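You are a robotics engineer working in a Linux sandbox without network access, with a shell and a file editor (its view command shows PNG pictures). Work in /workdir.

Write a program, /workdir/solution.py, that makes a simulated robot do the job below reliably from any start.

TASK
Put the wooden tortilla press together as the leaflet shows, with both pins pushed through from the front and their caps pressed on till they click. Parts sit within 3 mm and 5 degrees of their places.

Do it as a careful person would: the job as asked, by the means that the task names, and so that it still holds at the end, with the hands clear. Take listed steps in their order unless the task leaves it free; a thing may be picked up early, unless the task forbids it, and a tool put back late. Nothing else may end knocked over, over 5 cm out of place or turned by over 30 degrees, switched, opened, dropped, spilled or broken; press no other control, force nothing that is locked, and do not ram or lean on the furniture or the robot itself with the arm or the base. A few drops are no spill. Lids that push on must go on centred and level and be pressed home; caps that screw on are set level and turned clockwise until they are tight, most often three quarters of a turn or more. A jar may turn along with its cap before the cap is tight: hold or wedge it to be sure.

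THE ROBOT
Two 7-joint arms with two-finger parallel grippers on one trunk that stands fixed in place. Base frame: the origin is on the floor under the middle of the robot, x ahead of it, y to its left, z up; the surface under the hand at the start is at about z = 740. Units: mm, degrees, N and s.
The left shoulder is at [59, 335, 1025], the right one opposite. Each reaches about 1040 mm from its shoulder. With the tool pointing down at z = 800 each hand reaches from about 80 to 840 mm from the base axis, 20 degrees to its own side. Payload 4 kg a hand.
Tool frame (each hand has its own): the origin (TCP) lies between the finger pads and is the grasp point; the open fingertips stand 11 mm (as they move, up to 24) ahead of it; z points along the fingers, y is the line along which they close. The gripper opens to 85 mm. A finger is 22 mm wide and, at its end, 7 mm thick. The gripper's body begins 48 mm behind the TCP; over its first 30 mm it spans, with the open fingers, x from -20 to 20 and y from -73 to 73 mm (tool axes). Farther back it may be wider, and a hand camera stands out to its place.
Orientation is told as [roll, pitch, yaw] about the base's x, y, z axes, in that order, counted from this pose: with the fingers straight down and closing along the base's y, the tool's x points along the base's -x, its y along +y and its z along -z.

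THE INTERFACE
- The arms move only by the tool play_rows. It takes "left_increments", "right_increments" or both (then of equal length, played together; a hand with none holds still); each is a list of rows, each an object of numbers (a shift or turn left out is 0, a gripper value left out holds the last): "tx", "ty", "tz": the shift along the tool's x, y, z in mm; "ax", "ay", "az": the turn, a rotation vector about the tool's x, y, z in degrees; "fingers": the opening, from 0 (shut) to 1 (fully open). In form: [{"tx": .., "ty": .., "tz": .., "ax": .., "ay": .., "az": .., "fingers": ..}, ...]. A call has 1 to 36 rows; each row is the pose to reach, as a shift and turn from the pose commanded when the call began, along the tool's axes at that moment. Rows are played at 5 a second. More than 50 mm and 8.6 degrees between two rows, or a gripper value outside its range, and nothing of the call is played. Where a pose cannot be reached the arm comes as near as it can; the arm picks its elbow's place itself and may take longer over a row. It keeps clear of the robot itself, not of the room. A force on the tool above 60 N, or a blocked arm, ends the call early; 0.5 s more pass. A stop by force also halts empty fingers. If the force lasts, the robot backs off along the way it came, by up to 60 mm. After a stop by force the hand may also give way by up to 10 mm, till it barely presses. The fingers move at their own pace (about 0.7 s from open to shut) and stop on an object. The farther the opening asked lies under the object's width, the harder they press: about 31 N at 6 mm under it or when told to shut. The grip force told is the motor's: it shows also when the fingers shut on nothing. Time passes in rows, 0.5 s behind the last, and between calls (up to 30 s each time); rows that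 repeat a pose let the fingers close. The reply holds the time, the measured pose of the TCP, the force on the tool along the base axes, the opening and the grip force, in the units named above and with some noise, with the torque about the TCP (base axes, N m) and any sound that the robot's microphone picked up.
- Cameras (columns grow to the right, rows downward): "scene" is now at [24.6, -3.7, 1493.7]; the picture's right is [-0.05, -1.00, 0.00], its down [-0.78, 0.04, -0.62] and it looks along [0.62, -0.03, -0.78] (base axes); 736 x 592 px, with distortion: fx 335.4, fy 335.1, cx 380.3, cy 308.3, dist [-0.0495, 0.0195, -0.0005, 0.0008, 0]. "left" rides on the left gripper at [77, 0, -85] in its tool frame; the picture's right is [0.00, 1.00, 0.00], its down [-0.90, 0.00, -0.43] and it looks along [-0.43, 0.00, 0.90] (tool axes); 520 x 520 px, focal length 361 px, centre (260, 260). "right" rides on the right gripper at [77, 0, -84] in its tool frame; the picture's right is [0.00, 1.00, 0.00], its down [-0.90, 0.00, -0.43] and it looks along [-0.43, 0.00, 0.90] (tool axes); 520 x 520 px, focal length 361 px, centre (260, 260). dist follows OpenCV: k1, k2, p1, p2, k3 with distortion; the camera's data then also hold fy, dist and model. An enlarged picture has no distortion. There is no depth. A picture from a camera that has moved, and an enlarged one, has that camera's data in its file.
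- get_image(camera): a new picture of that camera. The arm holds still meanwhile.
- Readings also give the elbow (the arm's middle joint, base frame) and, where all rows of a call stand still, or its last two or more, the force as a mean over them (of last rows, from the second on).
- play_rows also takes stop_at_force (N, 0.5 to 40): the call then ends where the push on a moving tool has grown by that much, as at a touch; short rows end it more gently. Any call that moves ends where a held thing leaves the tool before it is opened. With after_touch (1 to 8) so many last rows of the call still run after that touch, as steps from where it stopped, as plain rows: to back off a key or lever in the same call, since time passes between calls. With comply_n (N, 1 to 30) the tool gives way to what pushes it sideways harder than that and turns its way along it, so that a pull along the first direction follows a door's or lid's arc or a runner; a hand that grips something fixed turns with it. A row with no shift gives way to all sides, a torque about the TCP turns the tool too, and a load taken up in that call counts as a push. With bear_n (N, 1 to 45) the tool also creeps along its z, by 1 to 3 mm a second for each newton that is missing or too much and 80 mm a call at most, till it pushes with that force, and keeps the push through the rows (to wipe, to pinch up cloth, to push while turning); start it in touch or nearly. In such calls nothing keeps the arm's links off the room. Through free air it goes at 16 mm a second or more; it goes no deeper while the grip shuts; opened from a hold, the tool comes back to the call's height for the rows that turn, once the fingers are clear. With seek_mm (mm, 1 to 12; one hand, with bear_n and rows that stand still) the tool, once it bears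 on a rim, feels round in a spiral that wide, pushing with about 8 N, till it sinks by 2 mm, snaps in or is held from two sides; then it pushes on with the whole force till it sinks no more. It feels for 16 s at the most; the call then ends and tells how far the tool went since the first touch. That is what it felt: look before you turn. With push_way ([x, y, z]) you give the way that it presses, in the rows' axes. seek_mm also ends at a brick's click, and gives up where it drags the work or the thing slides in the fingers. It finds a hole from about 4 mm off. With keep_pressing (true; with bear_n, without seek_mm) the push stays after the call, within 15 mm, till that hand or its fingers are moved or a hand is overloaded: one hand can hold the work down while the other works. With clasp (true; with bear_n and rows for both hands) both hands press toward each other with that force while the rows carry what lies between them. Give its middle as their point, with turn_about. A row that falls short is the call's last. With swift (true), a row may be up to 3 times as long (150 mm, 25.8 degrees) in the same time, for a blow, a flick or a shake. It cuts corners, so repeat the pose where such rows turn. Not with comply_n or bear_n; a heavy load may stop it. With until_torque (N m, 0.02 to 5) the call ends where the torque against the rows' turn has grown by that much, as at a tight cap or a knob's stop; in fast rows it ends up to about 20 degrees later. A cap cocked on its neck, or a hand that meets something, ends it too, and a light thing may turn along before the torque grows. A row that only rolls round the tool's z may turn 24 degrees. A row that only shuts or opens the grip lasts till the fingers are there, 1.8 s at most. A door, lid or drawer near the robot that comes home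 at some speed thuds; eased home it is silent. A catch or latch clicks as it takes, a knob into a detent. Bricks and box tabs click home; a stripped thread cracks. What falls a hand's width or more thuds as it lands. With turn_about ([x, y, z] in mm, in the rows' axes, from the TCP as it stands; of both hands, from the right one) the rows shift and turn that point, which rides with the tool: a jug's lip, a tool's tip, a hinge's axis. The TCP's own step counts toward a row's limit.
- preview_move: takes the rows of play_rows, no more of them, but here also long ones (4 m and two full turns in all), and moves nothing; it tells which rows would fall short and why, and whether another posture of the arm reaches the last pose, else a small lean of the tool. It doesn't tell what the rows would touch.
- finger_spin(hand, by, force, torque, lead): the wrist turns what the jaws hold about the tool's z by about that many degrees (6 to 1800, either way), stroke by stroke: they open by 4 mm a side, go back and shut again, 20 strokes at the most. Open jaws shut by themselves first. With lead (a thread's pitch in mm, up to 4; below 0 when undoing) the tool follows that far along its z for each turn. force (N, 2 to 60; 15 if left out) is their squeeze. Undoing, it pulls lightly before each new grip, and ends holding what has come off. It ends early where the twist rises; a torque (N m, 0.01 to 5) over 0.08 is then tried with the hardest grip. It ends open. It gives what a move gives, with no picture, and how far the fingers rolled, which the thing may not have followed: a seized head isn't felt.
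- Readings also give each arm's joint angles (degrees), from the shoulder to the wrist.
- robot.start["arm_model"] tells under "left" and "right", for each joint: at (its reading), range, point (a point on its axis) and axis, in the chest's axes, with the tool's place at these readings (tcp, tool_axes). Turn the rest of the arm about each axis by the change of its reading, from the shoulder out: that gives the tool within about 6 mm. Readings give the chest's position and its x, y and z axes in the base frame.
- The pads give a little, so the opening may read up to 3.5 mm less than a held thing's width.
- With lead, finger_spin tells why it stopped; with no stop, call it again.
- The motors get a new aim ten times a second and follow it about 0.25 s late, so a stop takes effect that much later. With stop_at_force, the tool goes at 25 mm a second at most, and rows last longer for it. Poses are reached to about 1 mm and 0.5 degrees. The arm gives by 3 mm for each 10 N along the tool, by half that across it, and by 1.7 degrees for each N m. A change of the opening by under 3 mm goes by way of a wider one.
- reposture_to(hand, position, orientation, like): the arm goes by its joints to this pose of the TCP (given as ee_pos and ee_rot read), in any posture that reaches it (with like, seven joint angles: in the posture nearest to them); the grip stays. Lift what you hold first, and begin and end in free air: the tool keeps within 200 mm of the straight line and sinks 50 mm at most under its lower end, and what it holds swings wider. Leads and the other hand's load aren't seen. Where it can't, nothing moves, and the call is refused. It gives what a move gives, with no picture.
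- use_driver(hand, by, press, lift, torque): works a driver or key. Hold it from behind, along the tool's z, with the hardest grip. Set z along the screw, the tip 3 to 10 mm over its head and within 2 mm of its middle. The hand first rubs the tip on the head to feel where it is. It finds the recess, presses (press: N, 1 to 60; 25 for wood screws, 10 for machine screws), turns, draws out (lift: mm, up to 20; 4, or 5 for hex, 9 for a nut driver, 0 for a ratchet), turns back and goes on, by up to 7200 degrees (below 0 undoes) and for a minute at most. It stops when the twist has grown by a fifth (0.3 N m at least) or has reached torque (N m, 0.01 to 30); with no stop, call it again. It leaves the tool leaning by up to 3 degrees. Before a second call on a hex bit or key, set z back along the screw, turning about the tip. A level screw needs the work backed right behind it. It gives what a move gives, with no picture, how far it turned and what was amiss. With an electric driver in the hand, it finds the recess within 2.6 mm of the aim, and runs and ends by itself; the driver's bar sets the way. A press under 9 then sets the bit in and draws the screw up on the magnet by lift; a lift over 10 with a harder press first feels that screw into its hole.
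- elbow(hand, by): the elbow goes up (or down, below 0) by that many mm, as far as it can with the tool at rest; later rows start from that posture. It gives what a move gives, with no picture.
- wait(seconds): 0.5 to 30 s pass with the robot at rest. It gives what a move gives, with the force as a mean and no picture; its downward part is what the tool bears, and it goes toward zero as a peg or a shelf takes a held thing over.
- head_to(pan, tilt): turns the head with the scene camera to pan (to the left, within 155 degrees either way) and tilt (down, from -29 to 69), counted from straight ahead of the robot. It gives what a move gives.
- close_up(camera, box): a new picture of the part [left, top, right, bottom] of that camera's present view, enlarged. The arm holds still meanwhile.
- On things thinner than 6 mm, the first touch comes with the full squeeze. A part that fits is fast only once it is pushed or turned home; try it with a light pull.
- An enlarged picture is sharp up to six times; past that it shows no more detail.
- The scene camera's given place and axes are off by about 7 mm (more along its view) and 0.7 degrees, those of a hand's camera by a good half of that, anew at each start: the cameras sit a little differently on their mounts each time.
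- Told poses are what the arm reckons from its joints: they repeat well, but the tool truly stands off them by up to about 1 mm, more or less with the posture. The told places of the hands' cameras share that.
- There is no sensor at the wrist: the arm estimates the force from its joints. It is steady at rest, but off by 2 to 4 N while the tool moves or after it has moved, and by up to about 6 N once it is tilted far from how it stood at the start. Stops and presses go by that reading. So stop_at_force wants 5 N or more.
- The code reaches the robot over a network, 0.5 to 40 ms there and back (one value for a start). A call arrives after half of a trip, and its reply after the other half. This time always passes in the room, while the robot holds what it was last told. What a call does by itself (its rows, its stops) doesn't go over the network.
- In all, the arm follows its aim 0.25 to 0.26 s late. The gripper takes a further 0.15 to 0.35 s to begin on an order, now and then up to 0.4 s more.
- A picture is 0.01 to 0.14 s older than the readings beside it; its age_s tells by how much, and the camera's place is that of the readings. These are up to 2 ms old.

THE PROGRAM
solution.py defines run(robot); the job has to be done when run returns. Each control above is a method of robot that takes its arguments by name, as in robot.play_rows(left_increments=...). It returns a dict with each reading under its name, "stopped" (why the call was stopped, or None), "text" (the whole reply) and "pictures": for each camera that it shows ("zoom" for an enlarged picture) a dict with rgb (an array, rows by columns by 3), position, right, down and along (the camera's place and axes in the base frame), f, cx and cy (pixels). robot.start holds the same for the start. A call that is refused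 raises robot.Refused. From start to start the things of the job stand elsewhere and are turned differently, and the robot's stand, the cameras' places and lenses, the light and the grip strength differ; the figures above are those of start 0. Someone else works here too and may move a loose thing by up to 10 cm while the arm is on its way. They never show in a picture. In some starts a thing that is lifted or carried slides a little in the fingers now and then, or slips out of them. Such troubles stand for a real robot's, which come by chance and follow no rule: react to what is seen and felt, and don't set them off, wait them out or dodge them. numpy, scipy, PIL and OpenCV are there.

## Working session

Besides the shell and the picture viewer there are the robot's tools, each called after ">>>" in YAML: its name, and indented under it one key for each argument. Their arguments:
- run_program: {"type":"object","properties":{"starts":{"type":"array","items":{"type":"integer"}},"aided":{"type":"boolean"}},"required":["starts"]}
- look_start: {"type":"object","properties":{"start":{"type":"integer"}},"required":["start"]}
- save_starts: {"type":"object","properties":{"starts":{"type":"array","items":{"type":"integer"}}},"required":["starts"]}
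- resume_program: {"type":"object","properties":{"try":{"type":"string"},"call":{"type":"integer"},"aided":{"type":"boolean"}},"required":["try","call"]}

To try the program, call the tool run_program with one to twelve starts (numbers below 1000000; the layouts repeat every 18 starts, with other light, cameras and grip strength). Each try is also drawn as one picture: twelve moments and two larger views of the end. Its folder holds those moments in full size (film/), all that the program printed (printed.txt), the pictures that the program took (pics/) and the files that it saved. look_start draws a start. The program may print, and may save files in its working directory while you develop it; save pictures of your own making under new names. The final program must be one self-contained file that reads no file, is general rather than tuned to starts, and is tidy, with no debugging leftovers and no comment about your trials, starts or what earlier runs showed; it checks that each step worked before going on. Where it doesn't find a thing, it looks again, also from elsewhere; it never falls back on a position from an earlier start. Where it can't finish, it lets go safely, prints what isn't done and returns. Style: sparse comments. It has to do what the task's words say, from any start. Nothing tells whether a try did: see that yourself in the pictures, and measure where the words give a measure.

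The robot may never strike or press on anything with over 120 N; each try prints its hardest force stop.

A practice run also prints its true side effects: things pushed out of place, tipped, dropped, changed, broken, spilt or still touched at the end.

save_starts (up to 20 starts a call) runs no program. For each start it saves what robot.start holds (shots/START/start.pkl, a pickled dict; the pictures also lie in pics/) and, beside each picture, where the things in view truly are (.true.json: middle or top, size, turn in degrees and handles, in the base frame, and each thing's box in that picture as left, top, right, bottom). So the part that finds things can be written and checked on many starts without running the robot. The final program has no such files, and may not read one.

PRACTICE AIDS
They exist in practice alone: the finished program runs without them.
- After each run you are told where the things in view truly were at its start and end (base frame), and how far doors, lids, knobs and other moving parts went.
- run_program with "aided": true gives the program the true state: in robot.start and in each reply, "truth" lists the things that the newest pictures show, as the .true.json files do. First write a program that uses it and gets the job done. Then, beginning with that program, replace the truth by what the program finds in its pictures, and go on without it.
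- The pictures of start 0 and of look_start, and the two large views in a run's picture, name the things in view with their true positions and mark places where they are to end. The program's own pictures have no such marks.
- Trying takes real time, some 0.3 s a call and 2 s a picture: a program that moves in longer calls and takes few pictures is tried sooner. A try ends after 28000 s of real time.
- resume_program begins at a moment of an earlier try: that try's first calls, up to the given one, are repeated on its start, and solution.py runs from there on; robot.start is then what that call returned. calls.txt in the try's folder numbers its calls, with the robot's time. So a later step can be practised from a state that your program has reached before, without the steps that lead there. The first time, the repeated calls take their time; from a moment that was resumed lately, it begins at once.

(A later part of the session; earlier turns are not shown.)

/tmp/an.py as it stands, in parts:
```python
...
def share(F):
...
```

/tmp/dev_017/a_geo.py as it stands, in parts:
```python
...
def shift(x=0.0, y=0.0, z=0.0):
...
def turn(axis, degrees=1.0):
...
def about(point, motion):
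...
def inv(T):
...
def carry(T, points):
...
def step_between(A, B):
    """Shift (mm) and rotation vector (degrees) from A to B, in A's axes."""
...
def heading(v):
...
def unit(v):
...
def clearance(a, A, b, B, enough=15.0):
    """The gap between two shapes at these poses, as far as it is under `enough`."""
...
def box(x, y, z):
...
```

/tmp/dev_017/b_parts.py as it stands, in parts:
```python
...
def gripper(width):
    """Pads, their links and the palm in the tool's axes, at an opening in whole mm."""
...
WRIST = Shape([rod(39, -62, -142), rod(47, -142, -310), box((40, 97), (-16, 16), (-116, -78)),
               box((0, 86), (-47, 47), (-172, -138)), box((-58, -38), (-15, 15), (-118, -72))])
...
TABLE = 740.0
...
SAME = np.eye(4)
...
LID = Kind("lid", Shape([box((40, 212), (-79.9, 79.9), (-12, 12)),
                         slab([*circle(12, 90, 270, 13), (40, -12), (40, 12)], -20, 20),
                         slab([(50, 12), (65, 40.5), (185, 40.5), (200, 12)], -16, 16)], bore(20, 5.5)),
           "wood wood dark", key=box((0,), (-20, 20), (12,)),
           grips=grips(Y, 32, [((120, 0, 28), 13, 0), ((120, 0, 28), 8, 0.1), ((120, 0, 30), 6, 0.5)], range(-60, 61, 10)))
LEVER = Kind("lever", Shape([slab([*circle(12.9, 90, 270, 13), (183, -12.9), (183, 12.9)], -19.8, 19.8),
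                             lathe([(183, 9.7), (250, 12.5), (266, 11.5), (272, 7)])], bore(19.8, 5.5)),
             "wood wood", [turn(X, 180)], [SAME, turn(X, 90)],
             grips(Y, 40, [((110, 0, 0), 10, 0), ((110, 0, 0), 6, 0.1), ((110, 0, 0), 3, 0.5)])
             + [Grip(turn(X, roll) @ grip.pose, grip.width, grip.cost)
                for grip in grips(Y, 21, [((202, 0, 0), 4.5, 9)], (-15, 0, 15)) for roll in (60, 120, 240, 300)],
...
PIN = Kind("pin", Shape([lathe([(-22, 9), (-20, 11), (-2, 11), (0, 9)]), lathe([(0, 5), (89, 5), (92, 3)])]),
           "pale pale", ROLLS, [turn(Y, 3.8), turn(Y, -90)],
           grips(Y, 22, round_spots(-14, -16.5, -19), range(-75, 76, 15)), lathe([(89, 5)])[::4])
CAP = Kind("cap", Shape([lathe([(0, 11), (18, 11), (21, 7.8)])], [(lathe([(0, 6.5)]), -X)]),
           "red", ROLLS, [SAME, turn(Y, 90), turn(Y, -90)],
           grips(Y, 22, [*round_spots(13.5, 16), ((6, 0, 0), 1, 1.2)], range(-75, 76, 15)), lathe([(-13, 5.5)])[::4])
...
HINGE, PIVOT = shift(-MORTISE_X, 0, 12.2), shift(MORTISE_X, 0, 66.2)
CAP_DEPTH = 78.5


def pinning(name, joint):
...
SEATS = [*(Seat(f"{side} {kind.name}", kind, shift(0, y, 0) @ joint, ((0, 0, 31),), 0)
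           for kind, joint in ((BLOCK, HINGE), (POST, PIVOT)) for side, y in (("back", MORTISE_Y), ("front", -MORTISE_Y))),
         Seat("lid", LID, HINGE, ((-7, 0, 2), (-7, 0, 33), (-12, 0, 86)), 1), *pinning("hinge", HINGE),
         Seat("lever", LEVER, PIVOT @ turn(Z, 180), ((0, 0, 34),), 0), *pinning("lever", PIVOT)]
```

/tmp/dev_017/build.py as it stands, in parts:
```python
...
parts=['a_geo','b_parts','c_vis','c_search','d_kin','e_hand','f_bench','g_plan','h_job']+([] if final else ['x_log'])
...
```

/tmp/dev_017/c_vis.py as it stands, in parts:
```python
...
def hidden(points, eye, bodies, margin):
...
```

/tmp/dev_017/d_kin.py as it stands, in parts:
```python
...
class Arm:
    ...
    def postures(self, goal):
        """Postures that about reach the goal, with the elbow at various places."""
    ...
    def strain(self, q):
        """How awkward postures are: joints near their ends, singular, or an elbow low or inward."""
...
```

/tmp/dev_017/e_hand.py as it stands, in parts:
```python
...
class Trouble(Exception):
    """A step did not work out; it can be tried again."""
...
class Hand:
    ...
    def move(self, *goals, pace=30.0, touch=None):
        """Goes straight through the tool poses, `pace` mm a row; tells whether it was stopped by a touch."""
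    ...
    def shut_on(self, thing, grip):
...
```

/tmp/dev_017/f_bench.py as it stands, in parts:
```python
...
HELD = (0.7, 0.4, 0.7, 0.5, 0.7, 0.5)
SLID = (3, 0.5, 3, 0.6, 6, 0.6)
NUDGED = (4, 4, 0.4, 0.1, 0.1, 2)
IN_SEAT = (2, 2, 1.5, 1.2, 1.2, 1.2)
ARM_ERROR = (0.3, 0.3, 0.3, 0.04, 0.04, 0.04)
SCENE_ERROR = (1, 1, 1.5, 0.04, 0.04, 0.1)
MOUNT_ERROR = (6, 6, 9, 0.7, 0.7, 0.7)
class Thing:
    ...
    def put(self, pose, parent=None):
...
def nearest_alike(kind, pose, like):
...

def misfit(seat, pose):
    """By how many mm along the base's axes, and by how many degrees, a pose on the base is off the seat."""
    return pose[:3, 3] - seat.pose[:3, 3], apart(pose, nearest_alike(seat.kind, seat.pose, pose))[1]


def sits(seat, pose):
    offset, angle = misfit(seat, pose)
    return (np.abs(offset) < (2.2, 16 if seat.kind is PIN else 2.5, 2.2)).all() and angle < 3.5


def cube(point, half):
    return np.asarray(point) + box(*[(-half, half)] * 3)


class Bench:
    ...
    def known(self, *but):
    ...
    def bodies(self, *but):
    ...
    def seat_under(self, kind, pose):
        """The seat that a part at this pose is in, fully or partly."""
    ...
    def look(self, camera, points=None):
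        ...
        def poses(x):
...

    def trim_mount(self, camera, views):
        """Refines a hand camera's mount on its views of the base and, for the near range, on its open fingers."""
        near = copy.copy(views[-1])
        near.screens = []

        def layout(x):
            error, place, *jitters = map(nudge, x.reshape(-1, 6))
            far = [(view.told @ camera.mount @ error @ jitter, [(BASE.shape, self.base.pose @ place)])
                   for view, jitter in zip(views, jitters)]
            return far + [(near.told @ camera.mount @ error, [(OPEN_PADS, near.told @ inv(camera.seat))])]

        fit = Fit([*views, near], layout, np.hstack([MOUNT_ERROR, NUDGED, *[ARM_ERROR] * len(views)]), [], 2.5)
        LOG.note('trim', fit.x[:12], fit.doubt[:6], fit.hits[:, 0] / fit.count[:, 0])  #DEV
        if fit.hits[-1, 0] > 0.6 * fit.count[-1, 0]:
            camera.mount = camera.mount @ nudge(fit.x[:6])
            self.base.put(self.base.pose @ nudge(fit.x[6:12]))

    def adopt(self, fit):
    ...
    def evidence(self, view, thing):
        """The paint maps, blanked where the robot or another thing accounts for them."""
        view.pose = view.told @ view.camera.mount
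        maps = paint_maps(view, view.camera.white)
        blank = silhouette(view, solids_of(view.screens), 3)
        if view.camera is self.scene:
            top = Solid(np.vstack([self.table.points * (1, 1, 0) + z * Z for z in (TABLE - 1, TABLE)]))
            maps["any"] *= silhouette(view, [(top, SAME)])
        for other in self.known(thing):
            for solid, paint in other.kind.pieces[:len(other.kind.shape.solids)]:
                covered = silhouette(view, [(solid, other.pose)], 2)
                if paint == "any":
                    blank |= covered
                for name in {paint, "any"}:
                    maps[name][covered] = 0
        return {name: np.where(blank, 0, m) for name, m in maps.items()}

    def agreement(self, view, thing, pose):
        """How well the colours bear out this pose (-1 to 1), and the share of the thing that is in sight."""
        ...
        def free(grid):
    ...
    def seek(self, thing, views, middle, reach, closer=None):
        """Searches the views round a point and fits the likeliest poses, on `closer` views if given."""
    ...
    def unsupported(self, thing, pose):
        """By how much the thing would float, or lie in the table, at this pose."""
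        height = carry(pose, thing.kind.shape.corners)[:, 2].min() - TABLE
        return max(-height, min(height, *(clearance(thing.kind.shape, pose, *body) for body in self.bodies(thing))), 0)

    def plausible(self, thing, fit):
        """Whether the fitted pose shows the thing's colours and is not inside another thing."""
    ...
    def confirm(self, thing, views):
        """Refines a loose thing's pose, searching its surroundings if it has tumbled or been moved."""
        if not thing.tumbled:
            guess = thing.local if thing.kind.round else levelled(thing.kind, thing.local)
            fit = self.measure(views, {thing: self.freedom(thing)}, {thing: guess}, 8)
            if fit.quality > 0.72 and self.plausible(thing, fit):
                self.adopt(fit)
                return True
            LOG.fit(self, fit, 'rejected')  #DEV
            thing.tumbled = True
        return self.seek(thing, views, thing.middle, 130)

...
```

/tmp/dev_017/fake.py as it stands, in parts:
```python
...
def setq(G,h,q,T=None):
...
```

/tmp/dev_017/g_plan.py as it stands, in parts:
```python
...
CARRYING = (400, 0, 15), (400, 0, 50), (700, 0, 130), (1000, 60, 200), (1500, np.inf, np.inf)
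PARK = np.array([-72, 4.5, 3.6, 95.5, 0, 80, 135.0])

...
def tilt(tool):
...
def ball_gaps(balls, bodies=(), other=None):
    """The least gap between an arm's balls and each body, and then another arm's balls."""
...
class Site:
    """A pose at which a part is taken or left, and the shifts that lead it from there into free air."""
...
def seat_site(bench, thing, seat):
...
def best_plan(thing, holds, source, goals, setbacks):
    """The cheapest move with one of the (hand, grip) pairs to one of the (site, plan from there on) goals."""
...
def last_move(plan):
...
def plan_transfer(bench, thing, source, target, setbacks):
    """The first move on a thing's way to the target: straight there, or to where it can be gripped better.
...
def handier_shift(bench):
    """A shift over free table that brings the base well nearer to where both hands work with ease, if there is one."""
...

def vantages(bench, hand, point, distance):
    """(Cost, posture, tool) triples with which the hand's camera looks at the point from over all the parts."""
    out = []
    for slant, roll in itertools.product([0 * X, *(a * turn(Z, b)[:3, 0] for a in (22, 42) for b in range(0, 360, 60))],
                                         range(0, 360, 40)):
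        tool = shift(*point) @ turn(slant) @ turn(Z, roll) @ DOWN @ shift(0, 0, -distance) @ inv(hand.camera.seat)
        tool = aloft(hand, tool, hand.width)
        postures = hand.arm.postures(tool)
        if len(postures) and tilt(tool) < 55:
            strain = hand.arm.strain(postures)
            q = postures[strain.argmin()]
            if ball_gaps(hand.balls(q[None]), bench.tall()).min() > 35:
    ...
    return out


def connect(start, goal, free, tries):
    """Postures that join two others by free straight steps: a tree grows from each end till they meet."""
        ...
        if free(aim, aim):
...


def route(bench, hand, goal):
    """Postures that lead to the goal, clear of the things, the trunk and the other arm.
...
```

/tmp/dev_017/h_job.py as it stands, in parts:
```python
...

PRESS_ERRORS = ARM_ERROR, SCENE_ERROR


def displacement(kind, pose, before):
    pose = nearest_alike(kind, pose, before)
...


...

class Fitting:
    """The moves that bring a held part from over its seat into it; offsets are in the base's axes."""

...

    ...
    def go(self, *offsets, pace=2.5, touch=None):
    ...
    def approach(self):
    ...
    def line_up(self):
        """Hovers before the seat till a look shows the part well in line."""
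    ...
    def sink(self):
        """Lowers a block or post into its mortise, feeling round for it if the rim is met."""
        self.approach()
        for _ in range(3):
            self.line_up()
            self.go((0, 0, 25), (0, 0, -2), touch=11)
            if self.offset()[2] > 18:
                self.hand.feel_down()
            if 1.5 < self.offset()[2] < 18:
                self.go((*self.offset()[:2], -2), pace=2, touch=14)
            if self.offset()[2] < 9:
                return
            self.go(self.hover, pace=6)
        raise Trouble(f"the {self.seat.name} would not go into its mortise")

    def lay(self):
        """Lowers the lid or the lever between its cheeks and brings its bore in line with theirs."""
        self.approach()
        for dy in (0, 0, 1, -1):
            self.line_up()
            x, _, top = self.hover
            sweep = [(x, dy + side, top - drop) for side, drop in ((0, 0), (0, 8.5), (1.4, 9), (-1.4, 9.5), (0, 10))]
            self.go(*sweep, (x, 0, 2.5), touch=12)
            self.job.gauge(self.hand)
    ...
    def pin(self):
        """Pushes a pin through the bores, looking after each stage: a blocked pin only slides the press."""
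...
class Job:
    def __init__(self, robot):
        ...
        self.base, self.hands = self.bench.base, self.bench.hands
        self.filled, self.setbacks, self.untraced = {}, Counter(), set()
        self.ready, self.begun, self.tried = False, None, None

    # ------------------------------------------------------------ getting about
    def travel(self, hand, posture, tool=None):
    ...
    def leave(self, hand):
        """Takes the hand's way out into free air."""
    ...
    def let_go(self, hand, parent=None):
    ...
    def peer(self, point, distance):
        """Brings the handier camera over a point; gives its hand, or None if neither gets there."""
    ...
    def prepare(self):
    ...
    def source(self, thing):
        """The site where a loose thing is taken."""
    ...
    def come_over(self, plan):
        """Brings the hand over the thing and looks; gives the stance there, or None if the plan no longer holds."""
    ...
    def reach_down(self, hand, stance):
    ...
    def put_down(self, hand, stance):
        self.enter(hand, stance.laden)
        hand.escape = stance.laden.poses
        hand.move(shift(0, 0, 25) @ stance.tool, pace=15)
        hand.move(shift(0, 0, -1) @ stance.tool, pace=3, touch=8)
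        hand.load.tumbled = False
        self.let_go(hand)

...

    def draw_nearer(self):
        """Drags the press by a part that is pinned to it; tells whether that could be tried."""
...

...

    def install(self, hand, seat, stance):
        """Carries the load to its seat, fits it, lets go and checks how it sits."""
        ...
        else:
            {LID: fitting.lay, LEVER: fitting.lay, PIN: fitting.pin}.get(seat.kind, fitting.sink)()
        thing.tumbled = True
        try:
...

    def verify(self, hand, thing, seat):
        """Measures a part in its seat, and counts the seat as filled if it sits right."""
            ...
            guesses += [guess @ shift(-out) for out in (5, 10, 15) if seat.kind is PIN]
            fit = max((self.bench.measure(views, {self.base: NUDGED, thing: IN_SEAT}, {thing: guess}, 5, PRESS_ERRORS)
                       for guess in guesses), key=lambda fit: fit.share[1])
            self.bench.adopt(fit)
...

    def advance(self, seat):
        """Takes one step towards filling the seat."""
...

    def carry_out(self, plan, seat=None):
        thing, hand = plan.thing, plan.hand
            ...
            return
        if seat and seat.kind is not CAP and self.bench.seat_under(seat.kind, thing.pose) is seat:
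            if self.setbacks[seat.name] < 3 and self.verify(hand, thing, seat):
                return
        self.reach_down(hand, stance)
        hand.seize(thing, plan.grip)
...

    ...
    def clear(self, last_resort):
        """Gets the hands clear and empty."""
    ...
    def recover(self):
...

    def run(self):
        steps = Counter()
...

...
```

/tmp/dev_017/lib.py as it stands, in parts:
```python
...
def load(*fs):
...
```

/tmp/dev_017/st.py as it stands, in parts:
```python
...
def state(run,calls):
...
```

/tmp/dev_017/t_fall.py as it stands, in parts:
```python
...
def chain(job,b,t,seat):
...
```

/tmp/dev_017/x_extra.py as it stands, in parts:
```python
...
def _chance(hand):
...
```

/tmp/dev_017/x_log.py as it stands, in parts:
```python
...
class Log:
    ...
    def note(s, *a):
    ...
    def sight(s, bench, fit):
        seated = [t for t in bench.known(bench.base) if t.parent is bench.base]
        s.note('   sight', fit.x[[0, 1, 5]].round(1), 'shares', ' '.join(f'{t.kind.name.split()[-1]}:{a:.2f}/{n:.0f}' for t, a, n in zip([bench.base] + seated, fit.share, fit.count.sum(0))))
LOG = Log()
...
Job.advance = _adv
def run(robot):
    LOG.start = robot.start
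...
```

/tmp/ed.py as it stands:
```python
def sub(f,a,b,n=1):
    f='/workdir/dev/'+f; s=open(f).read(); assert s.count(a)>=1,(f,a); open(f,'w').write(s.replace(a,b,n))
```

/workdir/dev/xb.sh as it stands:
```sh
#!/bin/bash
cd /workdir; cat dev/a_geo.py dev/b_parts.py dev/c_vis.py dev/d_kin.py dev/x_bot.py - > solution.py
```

```bash
cd /workdir/dev; export PYTHONPATH=$PYTHONPATH:.:/tmp; cat > /tmp/e1.py <<'EOF'
from ed import sub
# bench
sub('f_bench.py','''IN_SEAT = (2, 2, 1.5, 1.2, 1.2, 1.2)
''','''IN_SEAT = (2, 2, 1.5, 1.2, 1.2, 1.2)
HINGED = (0.7, 6, 0.5, 0.3, 0.3, 3)
''')
sub('f_bench.py','''        """By how much the thing would float, or lie in the table, at this pose."""
        height = carry(pose, thing.kind.shape.corners)[:, 2].min() - TABLE
        return max(-height, min(height, *(clearance(thing.kind.shape, pose, *body) for body in self.bodies(thing))), 0)
''','''        """By how much the thing would float, or lie inside what bears it, at this pose."""
        height = carry(pose, thing.kind.shape.corners)[:, 2].min() - TABLE
        return abs(min(height, *(clearance(thing.kind.shape, pose, *body) for body in self.bodies(thing, self.leaflet))))
''')
sub('f_bench.py','''            if fit.quality > 0.72 and self.plausible(thing, fit):''','''            unmoved = displacement(thing.kind, fit.poses[thing], guess) < 4
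            if fit.quality > (0.58 if unmoved else 0.7) and self.plausible(thing, fit):''')
sub('f_bench.py','''        for other in self.known(thing):
            for solid, paint in other.kind.pieces''','''        for other in (other for other in self.known(thing) if other.parent is not thing):
            for solid, paint in other.kind.pieces''')
s=open('/workdir/dev/h_job.py').read()
a=s.index('PRESS_ERRORS = '); b=s.index('class Fitting')
blk=s[a:b]; open('/workdir/dev/h_job.py','w').write(s[:a].rstrip('\n')+'\n\n'+s[b:])
sub('f_bench.py','def misfit(seat', blk[blk.index('def displacement'):]+'def misfit(seat')
sub('f_bench.py','''    def trim_mount(''','''    def measure_press(self, views, part=None, guess=None, spread=None, reach=5.0):
        """Fits the base, then a part if one is given, then the lid and lever, which have play on the base."""
        hinged = [thing for thing in self.known(part) if thing.parent is self.base and thing.kind in (LID, LEVER)]
        spreads = {self.base: NUDGED, **({part: spread} if part else {}), **dict.fromkeys(hinged, HINGED)}
        return self.measure(views, spreads, {part: guess}, reach, jitters_of(views))

    def trim_mount(''')
sub('f_bench.py','''def cube(point''','''def jitters_of(views):
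    """The first view, from the working hand, is the one that the others give way to."""
    return [ARM_ERROR] + [SIDE_ERROR] * (len(views) - 1)


def cube(point''')
sub('f_bench.py','SCENE_ERROR = ','SIDE_ERROR = ')
# planning
sub('g_plan.py','''def vantages(bench, hand, point, distance):
    """(Cost, posture, tool) triples with which the hand's camera looks at the point from over all the parts."""
    out = []
    for slant, roll in itertools.product([0 * X, *(a * turn(Z, b)[:3, 0] for a in (22, 42) for b in range(0, 360, 60))],
                                         range(0, 360, 40)):''','''def vantages(bench, hand, point, distance, slants=SLANTS):
    """(Cost, posture, tool) triples with which the hand's camera looks at the point from over all the parts."""
    out = []
    for slant, roll in itertools.product(slants, range(0, 360, 40)):''')
sub('g_plan.py','''PARK = np.array''','''SLANTS = [0 * X, *(slant * turn(Z, bearing)[:3, 0] for slant in (22, 42) for bearing in range(0, 360, 60))]
PARK = np.array''')
sub('g_plan.py','''def connect(start''','''def side_vantage(bench, hand, stance, pin):
    """The other hand's best (posture, tool) for watching from the side as this one pushes a pin to its pose."""
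    other, point, options = bench.other(hand), carry(pin, (-30, 0, 0)), []
    balls = hand.balls(np.vstack([stance.empty.postures, stance.laden.postures]), hand.width + 8)
    working = [(shape, stance.laden.poses[0]) for shape in (gripper(hand.grip.width), WRIST)]
    shaft = carry(pin, box(range(-90, 0, 15), (0,), (0,)))
    slants = [slant * turn(Z, bearing)[:3, :3] @ pin[:3, 0] for slant in (-54, -40, 40, 54) for bearing in (-25, 0, 25)]
    for cost, posture, tool in vantages(bench, other, point, 320, slants):
        eye = (tool @ other.camera.seat)[:3, 3]
        aside = abs(unit(eye - point) @ np.cross(pin[:3, 0], Z))
        seen = 1 - hidden(shaft, eye, working + bench.bodies(hand.load), 0).mean()
        if aside * seen > 0.3 and ball_gaps(other.balls(posture[None]), other=balls)[0] > 50:
            options.append((cost - 5 * aside * seen, posture, tool))
    return min(options, key=lambda option: option[0])[1:] if options else None


def connect(start''')
# job
sub('h_job.py','''        self.approach()
        self.line_up()
        for stage in (-84, -64, -22, 0.7):
            for dx, dz in ((0, 0), (0, 2), (0, -2), (2, 0), (-2, 0), (0, 4), (0, -4)):
                start = self.offset()[1]
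                self.go((dx, start, dz), (dx, stage, dz), touch=14)
                self.job.gauge(self.hand)
                if self.offset()[1] > stage - 2.5:
                    break
                self.go(self.offset() - 9 * Y)
            else:
                raise Trouble(f"the {self.seat.name} would not go through")
''','''        self.approach()
        self.line_up()
        try:
            for stage in (-84, -64, -22, 0.7):
                self.push_to(stage)
        except Trouble:
            # A jammed pin would drag the press along: it is left to settle in the bores.
            if self.hand.load and self.offset()[1] > -66:
                self.hand.load.tumbled = True
                self.job.let_go(self.hand)
            raise

    def push_to(self, stage):
        for dx, dz in ((0, 0), (0, -1.5), (0, 1.5), (1.5, 0), (-1.5, 0), (0, -3.5), (0, 3.5))[:7 if stage < -60 else 5]:
            self.go((dx, self.offset()[1], dz), (dx, stage, dz), touch=14)
            self.job.gauge(self.hand)
            if self.offset()[1] > stage - 2.5:
                return
            self.go(self.offset() - 9 * Y)
        raise Trouble(f"the {self.seat.name} would not go through")
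''')
s=open('/workdir/dev/h_job.py').read()
a=s.index('    def draw_nearer'); b=s.index('    def install')
new='''    def shove(self, plan, goal):
        """Grips a part that is pinned to the press and moves it over the table to `goal()`; gives the motion made."""
        hand, stance = plan.hand, self.come_over(plan)
        if stance is None:
            return SAME
        self.reach_down(hand, stance)
        hand.shut_on(plan.thing, plan.grip)
        before = hand.pose
        try:
            hand.move(goal() @ inv(plan.thing.pose) @ before, pace=5, touch=30)
            return hand.pose @ inv(before)
        finally:
            self.let_go(hand)

    def plan_shove(self, thing, offset):
        start, sites = self.base.pose, []
        for pose in (shift(*offset) @ start, start):
            self.base.put(pose)
            sites.append(Site(self.bench, thing, thing.pose, [Z], taken=True, level=True))
        return best_plan(thing, itertools.product(self.hands, thing.kind.grips), sites[1], [(sites[0], None)], self.setbacks)

    def draw_nearer(self):
        """Drags the press by a part that is pinned to it; tells whether that could be tried."""
        offset, part = handier_shift(self.bench), "lever" if "lever" in self.filled else "lid"
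        plan = PINNED_BY[part] in self.filled and offset is not None and self.plan_shove(self.filled[part], offset)
        LOG.note('DRAW', offset, plan and (plan.hand.name, plan.cost))  #DEV
        if plan:
            before = plan.thing.middle
            motion = self.shove(plan, lambda: shift(*offset) @ plan.thing.pose)
            self.base.put(shift(*(carry(motion, before) - before)[:2]) @ self.base.pose)
            self.sight(plan.hand)
        return bool(plan)

    def square(self, name):
        """Brings the lid or the lever straight over the base, as its pin leaves it some play."""
        thing, seat = self.filled[name], next(seat for seat in SEATS if seat.name == name)
        goal = nearest_alike(thing.kind, seat.pose, thing.local)
        if hand := self.peer(thing.middle, 300):
            self.sight(hand)
        for _ in range(3):
            askew = carry(thing.local, thing.kind.shape.middle)[1] - carry(goal, thing.kind.shape.middle)[1]
            LOG.note('SQUARE', name, askew, *misfit(seat, thing.local))  #DEV
            if abs(askew) < 1.7 or not (plan := self.plan_shove(thing, (0, 0, 0))):
                return
            level = about(carry(thing.local, thing.kind.shape.middle), turn(Z, heading((goal @ inv(thing.local))[:3, 0])))
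            motion = self.shove(plan, lambda: self.base.pose @ straightened(thing.kind, thing.local, goal))
            thing.put(motion @ thing.pose, self.base)
            self.sight(plan.hand)

    # ------------------------------------------------------------ fitting parts

    def sight(self, hand):
        """Views of the press from a hand, the head and any watching hand, by which its pose is brought up to date."""
        bench, base = self.bench, self.base
        views = [bench.look(hand.camera), bench.look(bench.scene, carry(base.pose, box((-150, 150), (-90, 90), (-30, 70))))]
        if self.watched is not None:
            views.append(bench.look(bench.other(hand).camera, cube(self.watched, 75)))
        fit = bench.measure_press(views)
        if fit.share[:len(fit.poses)].min() < 0.75:
            fit = max(fit, bench.measure_press(views, reach=16), key=lambda fit: fit.quality)
        if fit.share[0] > 0.5:
            for thing, local in fit.poses.items():
                thing.local = local
            LOG.sight(bench, fit)  #DEV
        elif not bench.seek(base, [bench.look(bench.scene)], base.middle, 140, views):
            LOG.fit(bench, fit, 'rejected')  #DEV
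            raise Trouble("the base is not where it was")
        return views

    def gauge(self, hand):
        """Measures where the base stands and how the load lies in the fingers, where it may have slid or swung."""
        bench, thing, views = self.bench, hand.load, self.sight(hand)

        def measure(spread, guess):
            fit = bench.measure(views, {thing: spread}, {thing: guess}, 5, jitters_of(views))
            fit.colours = bench.agreement(views[0], thing, hand.pose @ fit.poses[thing])[0]
            fit.slide = displacement(thing.kind, fit.poses[thing], hand.hold)
            doubt = (spread is SLID) * (0.03 + 0.02 * min(fit.slide, 6))
            fit.merit = fit.hits.sum() / (fit.count.sum() + 15) + 0.25 * fit.colours - doubt
            return fit

        best = firm = measure(HELD, hand.hold)
        if (firm.hits[::2] < 0.8 * firm.count[::2]).any() or firm.hits[0, 0] < 10 or firm.quality < 0.72:
            down = unit(hand.pose[2, :3] * (-1, 0, -1))
            rivals = [measure(SLID, shift(*(slide * down)) @ about((0, 0, 12), turn(Y, swing)) @ hand.hold)
                      for slide in (0, 5, 10, 15, 20) for swing in (0, 7, -7, 15, -15)]
            best = max([firm, *rivals], key=lambda fit: fit.merit)
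            LOG.note('   slid?', step_between(SAME, best.poses[thing] @ inv(hand.hold)), firm.merit, best.merit, best.quality, best.colours)  #DEV
        if best.quality < 0.45 and best.colours < 0.3:
            LOG.fit(bench, best, 'rejected')  #DEV
            raise Trouble(f"the {thing.kind.name} could not be made out in the fingers")
        if best is not firm or firm.slide > 3:
            hand.hold = best.poses[thing]
        bench.adopt(bench.measure_press(views, thing, hand.hold, HELD, 3))

'''
new=new.replace('''            level = about(carry(thing.local, thing.kind.shape.middle), turn(Z, heading((goal @ inv(thing.local))[:3, 0])))
''','')
open('/workdir/dev/h_job.py','w').write(s[:a]+new+s[b:])
sub('f_bench.py','''def sits(seat''','''def straightened(kind, pose, goal):
    """A pose on the base, turned and shifted sideways, at its own height, to lie in line with the goal."""
    middle = carry(pose, kind.shape.middle)
    return (shift(0, (carry(goal, kind.shape.middle) - middle)[1], 0)
            @ about(middle, turn(Z, heading((goal @ inv(pose))[:3, 0]))) @ pose)


def sits(seat''')
sub('h_job.py','''            fit = max((self.bench.measure(views, {self.base: NUDGED, thing: IN_SEAT}, {thing: guess}, 5, PRESS_ERRORS)
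                       for guess in guesses), key=lambda fit: fit.share[1])''','''            fit = max((self.bench.measure_press(views, thing, guess, IN_SEAT) for guess in guesses),
                      key=lambda fit: fit.share[1])''')
sub('h_job.py','''        else:
            {LID: fitting.lay,''','''        else:
            if seat.kind is PIN and (vantage := side_vantage(self.bench, hand, stance, planned @ seat.pose)):
                self.travel(other, *vantage)
                self.watched = carry(planned @ seat.pose, (-30, 0, 0))
            {LID: fitting.lay,''')
sub('h_job.py','''        self.ready, self.begun, self.tried = False, None, None
''','''        self.ready, self.begun, self.tried, self.watched = False, None, None, None
''')
sub('h_job.py','''        hand.escape = stance.laden.poses
        self.leave(hand)
        if plan.onward or not seat:''','''        hand.escape = stance.laden.poses
        if lodged and thing.kind is PIN:
            self.draw_out(hand, lodged)
        self.leave(hand)
        if plan.onward or not seat:''')
sub('h_job.py','''        if seat and seat.kind is not CAP and self.bench.seat_under(seat.kind, thing.pose) is seat:
            if self.setbacks[seat.name] < 3 and self.verify(hand, thing, seat):
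                return
''','''        lodged = self.bench.seat_under(thing.kind, thing.pose)
        if seat and lodged is seat and seat.kind is not CAP:
            if self.setbacks[seat.name] < 3 and self.verify(hand, thing, seat):
                return
''')
sub('h_job.py','''    def carry_out(self''','''    def draw_out(self, hand, seat):
        """Pulls a pin out of its bores, and lets go of it unless it is seen to be free."""
        try:
            hand.move(hand.escape.pop(0), pace=5, touch=14)
            self.gauge(hand)
            if misfit(seat, inv(self.base.pose) @ hand.load.pose)[0][1] > -94:
                raise Trouble(f"the {seat.name} would not come out")
        except Trouble:
            self.let_go(hand)
            raise

    def carry_out(self''')
s=open('/workdir/dev/h_job.py').read()
a=s.index('    def run(self):'); b=s.index('def run(robot)')
new='''    def step(self, seat):
        if not self.ready:
            self.prepare()
        self.advance(seat)

    def attempt(self, name, action, *arguments):
        """Tells whether an action went through; after a setback the hands are got clear."""
        try:
            action(*arguments)
            return True
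        except Trouble as trouble:
            print(f"Setback with the {name}: {trouble}.")
            LOG.note('TROUBLE', trouble)  #DEV
            self.setbacks.update([self.tried, name])
            self.recover()
            return False
        finally:
            self.watched = None

    def run(self):
        for seat in SEATS:
            for _ in range(16):
                if seat.name not in self.filled and self.setbacks[seat.name] <= 8:
                    self.attempt(seat.name, self.step, seat)
            if seat.name not in self.filled:
                break
            if seat.kind is CAP:
                part = "lever" if "lever" in self.filled else "lid"
                if not any(self.attempt(part, self.square, part) for _ in range(3)):
                    print(f"The {part} could not be checked for lying straight.")
        self.recover()
        missing = [seat.name for seat in SEATS if seat.name not in self.filled]
        print("Not done: " + ", ".join(missing) + "." if missing else "The press is assembled.")


'''
open('/workdir/dev/h_job.py','w').write(s[:a]+new+s[b:])
sub('b_parts.py','''CAP_DEPTH = 78.5
''','''CAP_DEPTH = 78.5
PINNED_BY = {"lid": "hinge pin", "lever": "lever pin"}
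''')
sub('x_log.py',"seated = [t for t in bench.known(bench.base) if t.parent is bench.base]","seated = list(fit.poses)[1:] + [t for t in bench.known(*fit.poses) if t.parent is bench.base]")
EOF
python3 /tmp/e1.py; python3 build.py; sed -n '/def install/,/def verify/p' h_job.py
```

```text
2406 lines
    def install(self, hand, seat, stance):
        """Carries the load to its seat, fits it, lets go and checks how it sits."""
        thing, other = hand.load, self.bench.other(hand)
        for _ in range(3):
            planned = self.base.pose
            self.enter(hand, stance.laden)
            self.gauge(hand)
            if not moved(BASE, self.base.pose, planned):
                break
            stance = seat_site(self.bench, thing, seat).stance(hand, hand.grip)
            if stance is None:
                raise Trouble(f"the {seat.name} can no longer be reached with this grip")
        else:
            raise Trouble("the base keeps moving")
        fitting = Fitting(self, hand, seat, inv(planned) @ stance.tool @ inv(hand.grip.pose))
        if seat.kind is CAP:
            other.open_to(0)
            self.enter(other, stance.backing.empty)
            fitting.cap([inv(planned) @ T for T in (stance.backing.tool, *stance.backing.empty.poses)])
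            self.filled[seat.name] = thing
        else:
            if seat.kind is PIN and (vantage := side_vantage(self.bench, hand, stance, planned @ seat.pose)):
                self.travel(other, *vantage)
                self.watched = carry(planned @ seat.pose, (-30, 0, 0))
            {LID: fitting.lay, LEVER: fitting.lay, PIN: fitting.pin}.get(seat.kind, fitting.sink)()
        thing.tumbled = True
        try:
            self.let_go(hand, self.base if seat.kind is CAP else None)
        finally:
            self.leave(other)
        if seat.kind is not CAP and not self.verify(hand, thing, seat):
            raise Trouble(f"the {seat.name} does not sit right")

    def verify(self, hand, thing, seat):
```

```bash
cd /workdir/dev; export PYTHONPATH=$PYTHONPATH:.:/tmp; cat > /tmp/e1.py <<'EOF'
from ed import sub
s=open('/workdir/dev/h_job.py').read()
a=s.index('    def square('); b=s.index('    # ------------------------------------------------------------ fitting parts')
new='''    def square(self, name):
        """Brings the lid or the lever straight over the base, as its pin leaves it some play."""
        thing, seat = self.filled[name], next(seat for seat in SEATS if seat.name == name)

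        def straight():
            return self.base.pose @ straightened(seat, thing.local)

        def askew():
            LOG.note('SQUARE', name, np.linalg.norm(carry(straight(), thing.kind.shape.middle) - thing.middle), *misfit(seat, thing.local))  #DEV
            return np.linalg.norm(carry(straight(), thing.kind.shape.middle) - thing.middle)

        if hand := self.peer(thing.middle, 300):
            self.sight(hand)
        if askew() > 1.7 and (plan := self.plan_shove(thing, (0, 0, 0))):
            thing.put(self.shove(plan, straight) @ thing.pose, self.base)
            self.sight(plan.hand)
        if askew() > 2.1:
            raise Trouble(f"the {name} lies askew")

'''
open('/workdir/dev/h_job.py','w').write(s[:a]+new+s[b:])
sub('h_job.py','''            self.sight(plan.hand)
        return bool(plan)''','''            self.sight(plan.hand)
            self.straighten(part)
        return bool(plan)''')
sub('h_job.py','''                part = "lever" if "lever" in self.filled else "lid"
                if not any(self.attempt(part, self.square, part) for _ in range(3)):
                    print(f"The {part} could not be checked for lying straight.")
''','''                self.straighten("lever" if "lever" in self.filled else "lid")
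''')
sub('h_job.py','''    def run(self):''','''    def straighten(self, name):
        self.crooked[name] = not any(self.attempt(name, self.square, name) for _ in range(3))

    def run(self):''')
sub('h_job.py','''        missing = [seat.name for seat in SEATS if seat.name not in self.filled]
''','''        missing = [seat.name for seat in SEATS if seat.name not in self.filled]
        missing += [f"straightening the {name}" for name, crooked in self.crooked.items() if crooked]
''')
sub('h_job.py','''self.filled, self.setbacks, self.untraced = {}, Counter(), set()''','''self.filled, self.crooked, self.setbacks, self.untraced = {}, {}, Counter(), set()''')
sub('f_bench.py','''def straightened(kind, pose, goal):
    """A pose on the base, turned and shifted sideways, at its own height, to lie in line with the goal."""
    middle = carry(pose, kind.shape.middle)
    return (shift(0, (carry(goal, kind.shape.middle) - middle)[1], 0)
            @ about(middle, turn(Z, heading((goal @ inv(pose))[:3, 0]))) @ pose)
''','''def straightened(seat, pose):
    """A pose on the base, shifted sideways and turned, at its own height, to lie along the base's middle line."""
    middle, change = carry(pose, seat.kind.shape.middle), nearest_alike(seat.kind, seat.pose, pose) @ inv(pose)
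    return shift(0, -middle[1], 0) @ about(middle, turn(Z, heading(change[:3, 0]))) @ pose
''')
EOF
python3 /tmp/e1.py; python3 build.py; cat > /tmp/t6.py <<'EOF'
from st import *
import re
LOG.note=lambda *a:None
for d in sorted(glob.glob('/workdir/runs/017_*'))[int(sys.argv[1])::2]:
    run=d.split('/')[-1]; out=[]
    for m in list(re.finditer(r'\[(\d+) t\d+\] === ADVANCE (\w+ pin)',open(d+'/log.txt').read()))[:2]:
        job,b=state(run,int(m[1])); seat=next(s for s in SEATS if s.name==m[2])
        ps=[plan_transfer(b,t,job.source(t),seat_site(b,t,seat),Counter()) for t in b.known() if t.kind is PIN and t.parent is None]
        p=min(filter(None,ps),key=lambda p:p.cost,default=None)
        if not p: continue
        p=last_move(p); h=p.hand; h.grip=p.grip; h.load=p.thing; b.link.readings=dict(b.link.readings); b.link.readings[h.name+'_width']=22
        p.thing.parent,p.thing.local=h,inv(p.grip.pose); setq(G,h,p.target.laden.postures[-1],p.target.laden.poses[-1]); setq(G,b.other(h),PARK)
        t0=time.time(); P=b.base.pose@seat.pose; v=side_vantage(b,h,p.target,P); o=b.other(h)
        sc=abs(unit(b.scene.pose[:3,3]-P[:3,3])@np.cross(P[:3,0],Z))
        if v:
            eye=(v[1]@o.camera.seat)[:3,3]; pt=carry(P,(-30,0,0)); r=route(b,o,v[0])
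            out.append(f'{m[2]} {h.name[0]} aside {abs(unit(eye-pt)@np.cross(P[:3,0],Z)):.2f} d {np.linalg.norm(eye-pt):.0f} tilt {tilt(v[1]):.0f} strain {o.arm.strain(v[0][None])[0]:.1f} n {len(r)} sc {sc:.2f} {time.time()-t0:.1f}s')
        else: out.append(f'{m[2]} {h.name[0]} NONE sc {sc:.2f}')
    if 'lever' in job.filled or True:
        t=job.filled.get('lever') or job.filled['lid']
        pl=job.plan_shove(t,(0,0,0)) if h.load is None else None
    print(run,' | '.join(out),flush=True)
EOF
(python3 /tmp/t6.py 1 > /tmp/p1.txt 2>&1 &); python3 /tmp/t6.py 0; sleep 20; cat /tmp/p1.txt
```

```text
2412 lines
017_start216 hinge pin l aside 0.73 d 320 tilt 29 strain 0.1 n 2 sc 0.42 0.1s | lever pin r aside 0.81 d 320 tilt 29 strain 0.1 n 1 sc 0.20 0.1s
017_start218 hinge pin r aside 0.81 d 320 tilt 30 strain 0.1 n 1 sc 0.27 0.1s | lever pin r aside 0.81 d 320 tilt 30 strain 0.1 n 1 sc 0.00 0.1s
017_start222 hinge pin l aside 0.81 d 320 tilt 31 strain 0.6 n 2 sc 0.66 0.1s | lever pin r aside 0.81 d 320 tilt 37 strain 0.2 n 2 sc 0.53 0.1s
017_start224 hinge pin r aside 0.81 d 320 tilt 31 strain 0.1 n 1 sc 0.11 0.1s | lever pin r aside 0.73 d 320 tilt 35 strain 0.2 n 2 sc 0.13 0.0s
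017_start227 hinge pin r aside 0.73 d 320 tilt 29 strain 0.1 n 1 sc 0.11 0.1s | lever pin r NONE sc 0.36
017_start231 hinge pin r NONE sc 0.35 | lever pin r aside 0.81 d 320 tilt 38 strain 0.4 n 2 sc 0.59 0.1s
017_start217 hinge pin r aside 0.81 d 320 tilt 29 strain 0.1 n 1 sc 0.36 0.1s | lever pin r aside 0.73 d 320 tilt 29 strain 0.2 n 2 sc 0.13 0.1s
017_start220 hinge pin r NONE sc 0.67 | lever pin r aside 0.73 d 320 tilt 43 strain 0.1 n 1 sc 0.54 0.1s
017_start223 hinge pin r aside 0.73 d 321 tilt 51 strain 0.1 n 1 sc 0.05 0.1s | hinge pin r aside 0.81 d 320 tilt 46 strain 0.1 n 1 sc 0.06 0.1s
017_start225 hinge pin r NONE sc 0.17
017_start229 hinge pin r aside 0.81 d 320 tilt 29 strain 0.1 n 1 sc 0.04 0.1s | lever pin r aside 0.73 d 320 tilt 29 strain 0.1 n 2 sc 0.21 0.1s
017_start233 hinge pin r aside 0.80 d 325 tilt 53 strain 0.5 n 4 sc 0.65 0.2s | lever pin r NONE sc 0.51
```

```bash
cd /workdir/dev; export PYTHONPATH=$PYTHONPATH:.:/tmp; cat > /tmp/e1.py <<'EOF'
from ed import sub
sub('g_plan.py','''    slants = [slant * turn(Z, bearing)[:3, :3] @ pin[:3, 0] for slant in (-54, -40, 40, 54) for bearing in (-25, 0, 25)]
    for cost, posture, tool in vantages(bench, other, point, 320, slants):''','''    slants = [slant * carry(turn(Z, bearing), pin[:3, 0]) for slant in (-64, -52, -38, 38, 52, 64) for bearing in range(-50, 51, 25)]
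    for cost, posture, tool in itertools.chain(*(vantages(bench, other, point, far, slants) for far in (320, 450))):''')
sub('g_plan.py','''        if aside * seen > 0.3 and ball_gaps(other.balls(posture[None]), other=balls)[0] > 50:
            options.append((cost - 5 * aside * seen, posture, tool))''','''        if aside * seen > 0.25 and ball_gaps(other.balls(posture[None]), other=balls)[0] > 45:
            options.append((cost - 5 * aside * seen + np.linalg.norm(eye - point) / 200, posture, tool))''')
EOF
python3 /tmp/e1.py; python3 build.py; (python3 /tmp/t6.py 1 > /tmp/p1.txt 2>&1 &); python3 /tmp/t6.py 0; sleep 10; cat /tmp/p1.txt
```

```text
2412 lines
017_start216 hinge pin l aside 0.89 d 325 tilt 40 strain 0.3 n 2 sc 0.42 0.2s | lever pin r aside 0.90 d 320 tilt 39 strain 0.1 n 1 sc 0.20 0.3s
017_start218 hinge pin r aside 0.89 d 321 tilt 40 strain 0.1 n 1 sc 0.27 0.4s | lever pin r aside 0.90 d 320 tilt 40 strain 0.1 n 1 sc 0.00 0.3s
017_start222 hinge pin l aside 0.89 d 326 tilt 40 strain 0.4 n 2 sc 0.66 0.2s | lever pin r aside 0.81 d 320 tilt 42 strain 0.1 n 1 sc 0.53 0.2s
017_start224 hinge pin r aside 0.89 d 323 tilt 41 strain 0.1 n 1 sc 0.11 0.2s | lever pin r aside 0.90 d 320 tilt 41 strain 0.1 n 2 sc 0.13 0.2s
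017_start227 hinge pin r aside 0.90 d 320 tilt 39 strain 0.1 n 1 sc 0.11 0.2s | lever pin r aside 0.81 d 320 tilt 39 strain 0.1 n 2 sc 0.36 0.2s
017_start231 hinge pin r aside 0.51 d 320 tilt 27 strain 0.1 n 1 sc 0.35 0.2s | lever pin r aside 0.90 d 320 tilt 39 strain 0.4 n 2 sc 0.59 0.2s
017_start217 hinge pin r aside 0.90 d 320 tilt 39 strain 0.4 n 1 sc 0.36 0.3s | lever pin r aside 0.90 d 320 tilt 39 strain 0.1 n 2 sc 0.13 0.2s
017_start220 hinge pin r aside 0.82 d 450 tilt 39 strain 0.3 n 2 sc 0.67 0.2s | lever pin r aside 0.82 d 320 tilt 40 strain 0.2 n 2 sc 0.54 0.2s
017_start223 hinge pin r aside 0.89 d 323 tilt 40 strain 0.1 n 1 sc 0.05 0.3s | hinge pin r aside 0.89 d 323 tilt 41 strain 0.1 n 1 sc 0.06 0.3s
017_start225 hinge pin r aside 0.90 d 320 tilt 39 strain 0.3 n 2 sc 0.17 0.2s
017_start229 hinge pin r aside 0.90 d 320 tilt 39 strain 0.1 n 1 sc 0.04 0.3s | lever pin r aside 0.90 d 320 tilt 39 strain 0.1 n 1 sc 0.21 0.2s
017_start233 hinge pin r aside 0.88 d 330 tilt 46 strain 0.5 n 3 sc 0.65 0.2s | lever pin r aside 0.81 d 320 tilt 49 strain 0.2 n 2 sc 0.51 0.2s
```

```bash
cd /workdir/dev; export PYTHONPATH=$PYTHONPATH:.:/tmp; cat >> x_extra.py <<'EOF'
_down = Job.reach_down
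def _down2(self, hand, stance):
    rng = _chance(hand)
    if self.begun and self.begun.kind is PIN and self.begun.parent is None and not self.bench.seat_under(PIN, self.begun.pose) and rng.random() < .6:
        a = rng.choice([-1, 1]) * rng.uniform(2, 5); d = rng.uniform(-2, 1); LOG.note('INJECT pin misgrip', a, d)
        stance = stance._replace(tool=stance.tool @ about((0, 0, 18), turn(Y, a)) @ shift(0, 0, d))
    _down(self, hand, stance)
Job.reach_down = _down2
_push = Fitting.push_to
def _push2(self, stage):
    if stage == -22 and not hasattr(self.job, 'jammed') and _chance(self.hand).random() < .3:
        self.job.jammed = True; LOG.note('INJECT jam'); self.go((0, -38, 0)); raise Trouble('pretended jam')
    _push(self, stage)
Fitting.push_to = _push2
_str = Job.straighten
def _str2(self, name):
    rng = _chance(self.hands[0]); thing = self.filled[name]
    if rng.random() < .4 and (plan := self.plan_shove(thing, (0, 0, 0))):
        a = rng.choice([-1, 1]) * rng.uniform(1.2, 2.5); LOG.note('INJECT skew', name, a)
        self.shove(plan, lambda: about(thing.pose[:3, 3], turn(Z, a)) @ thing.pose)
    _str(self, name)
Job.straighten = _str2
EOF
python3 build.py extra
```

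```text
2470 lines
```

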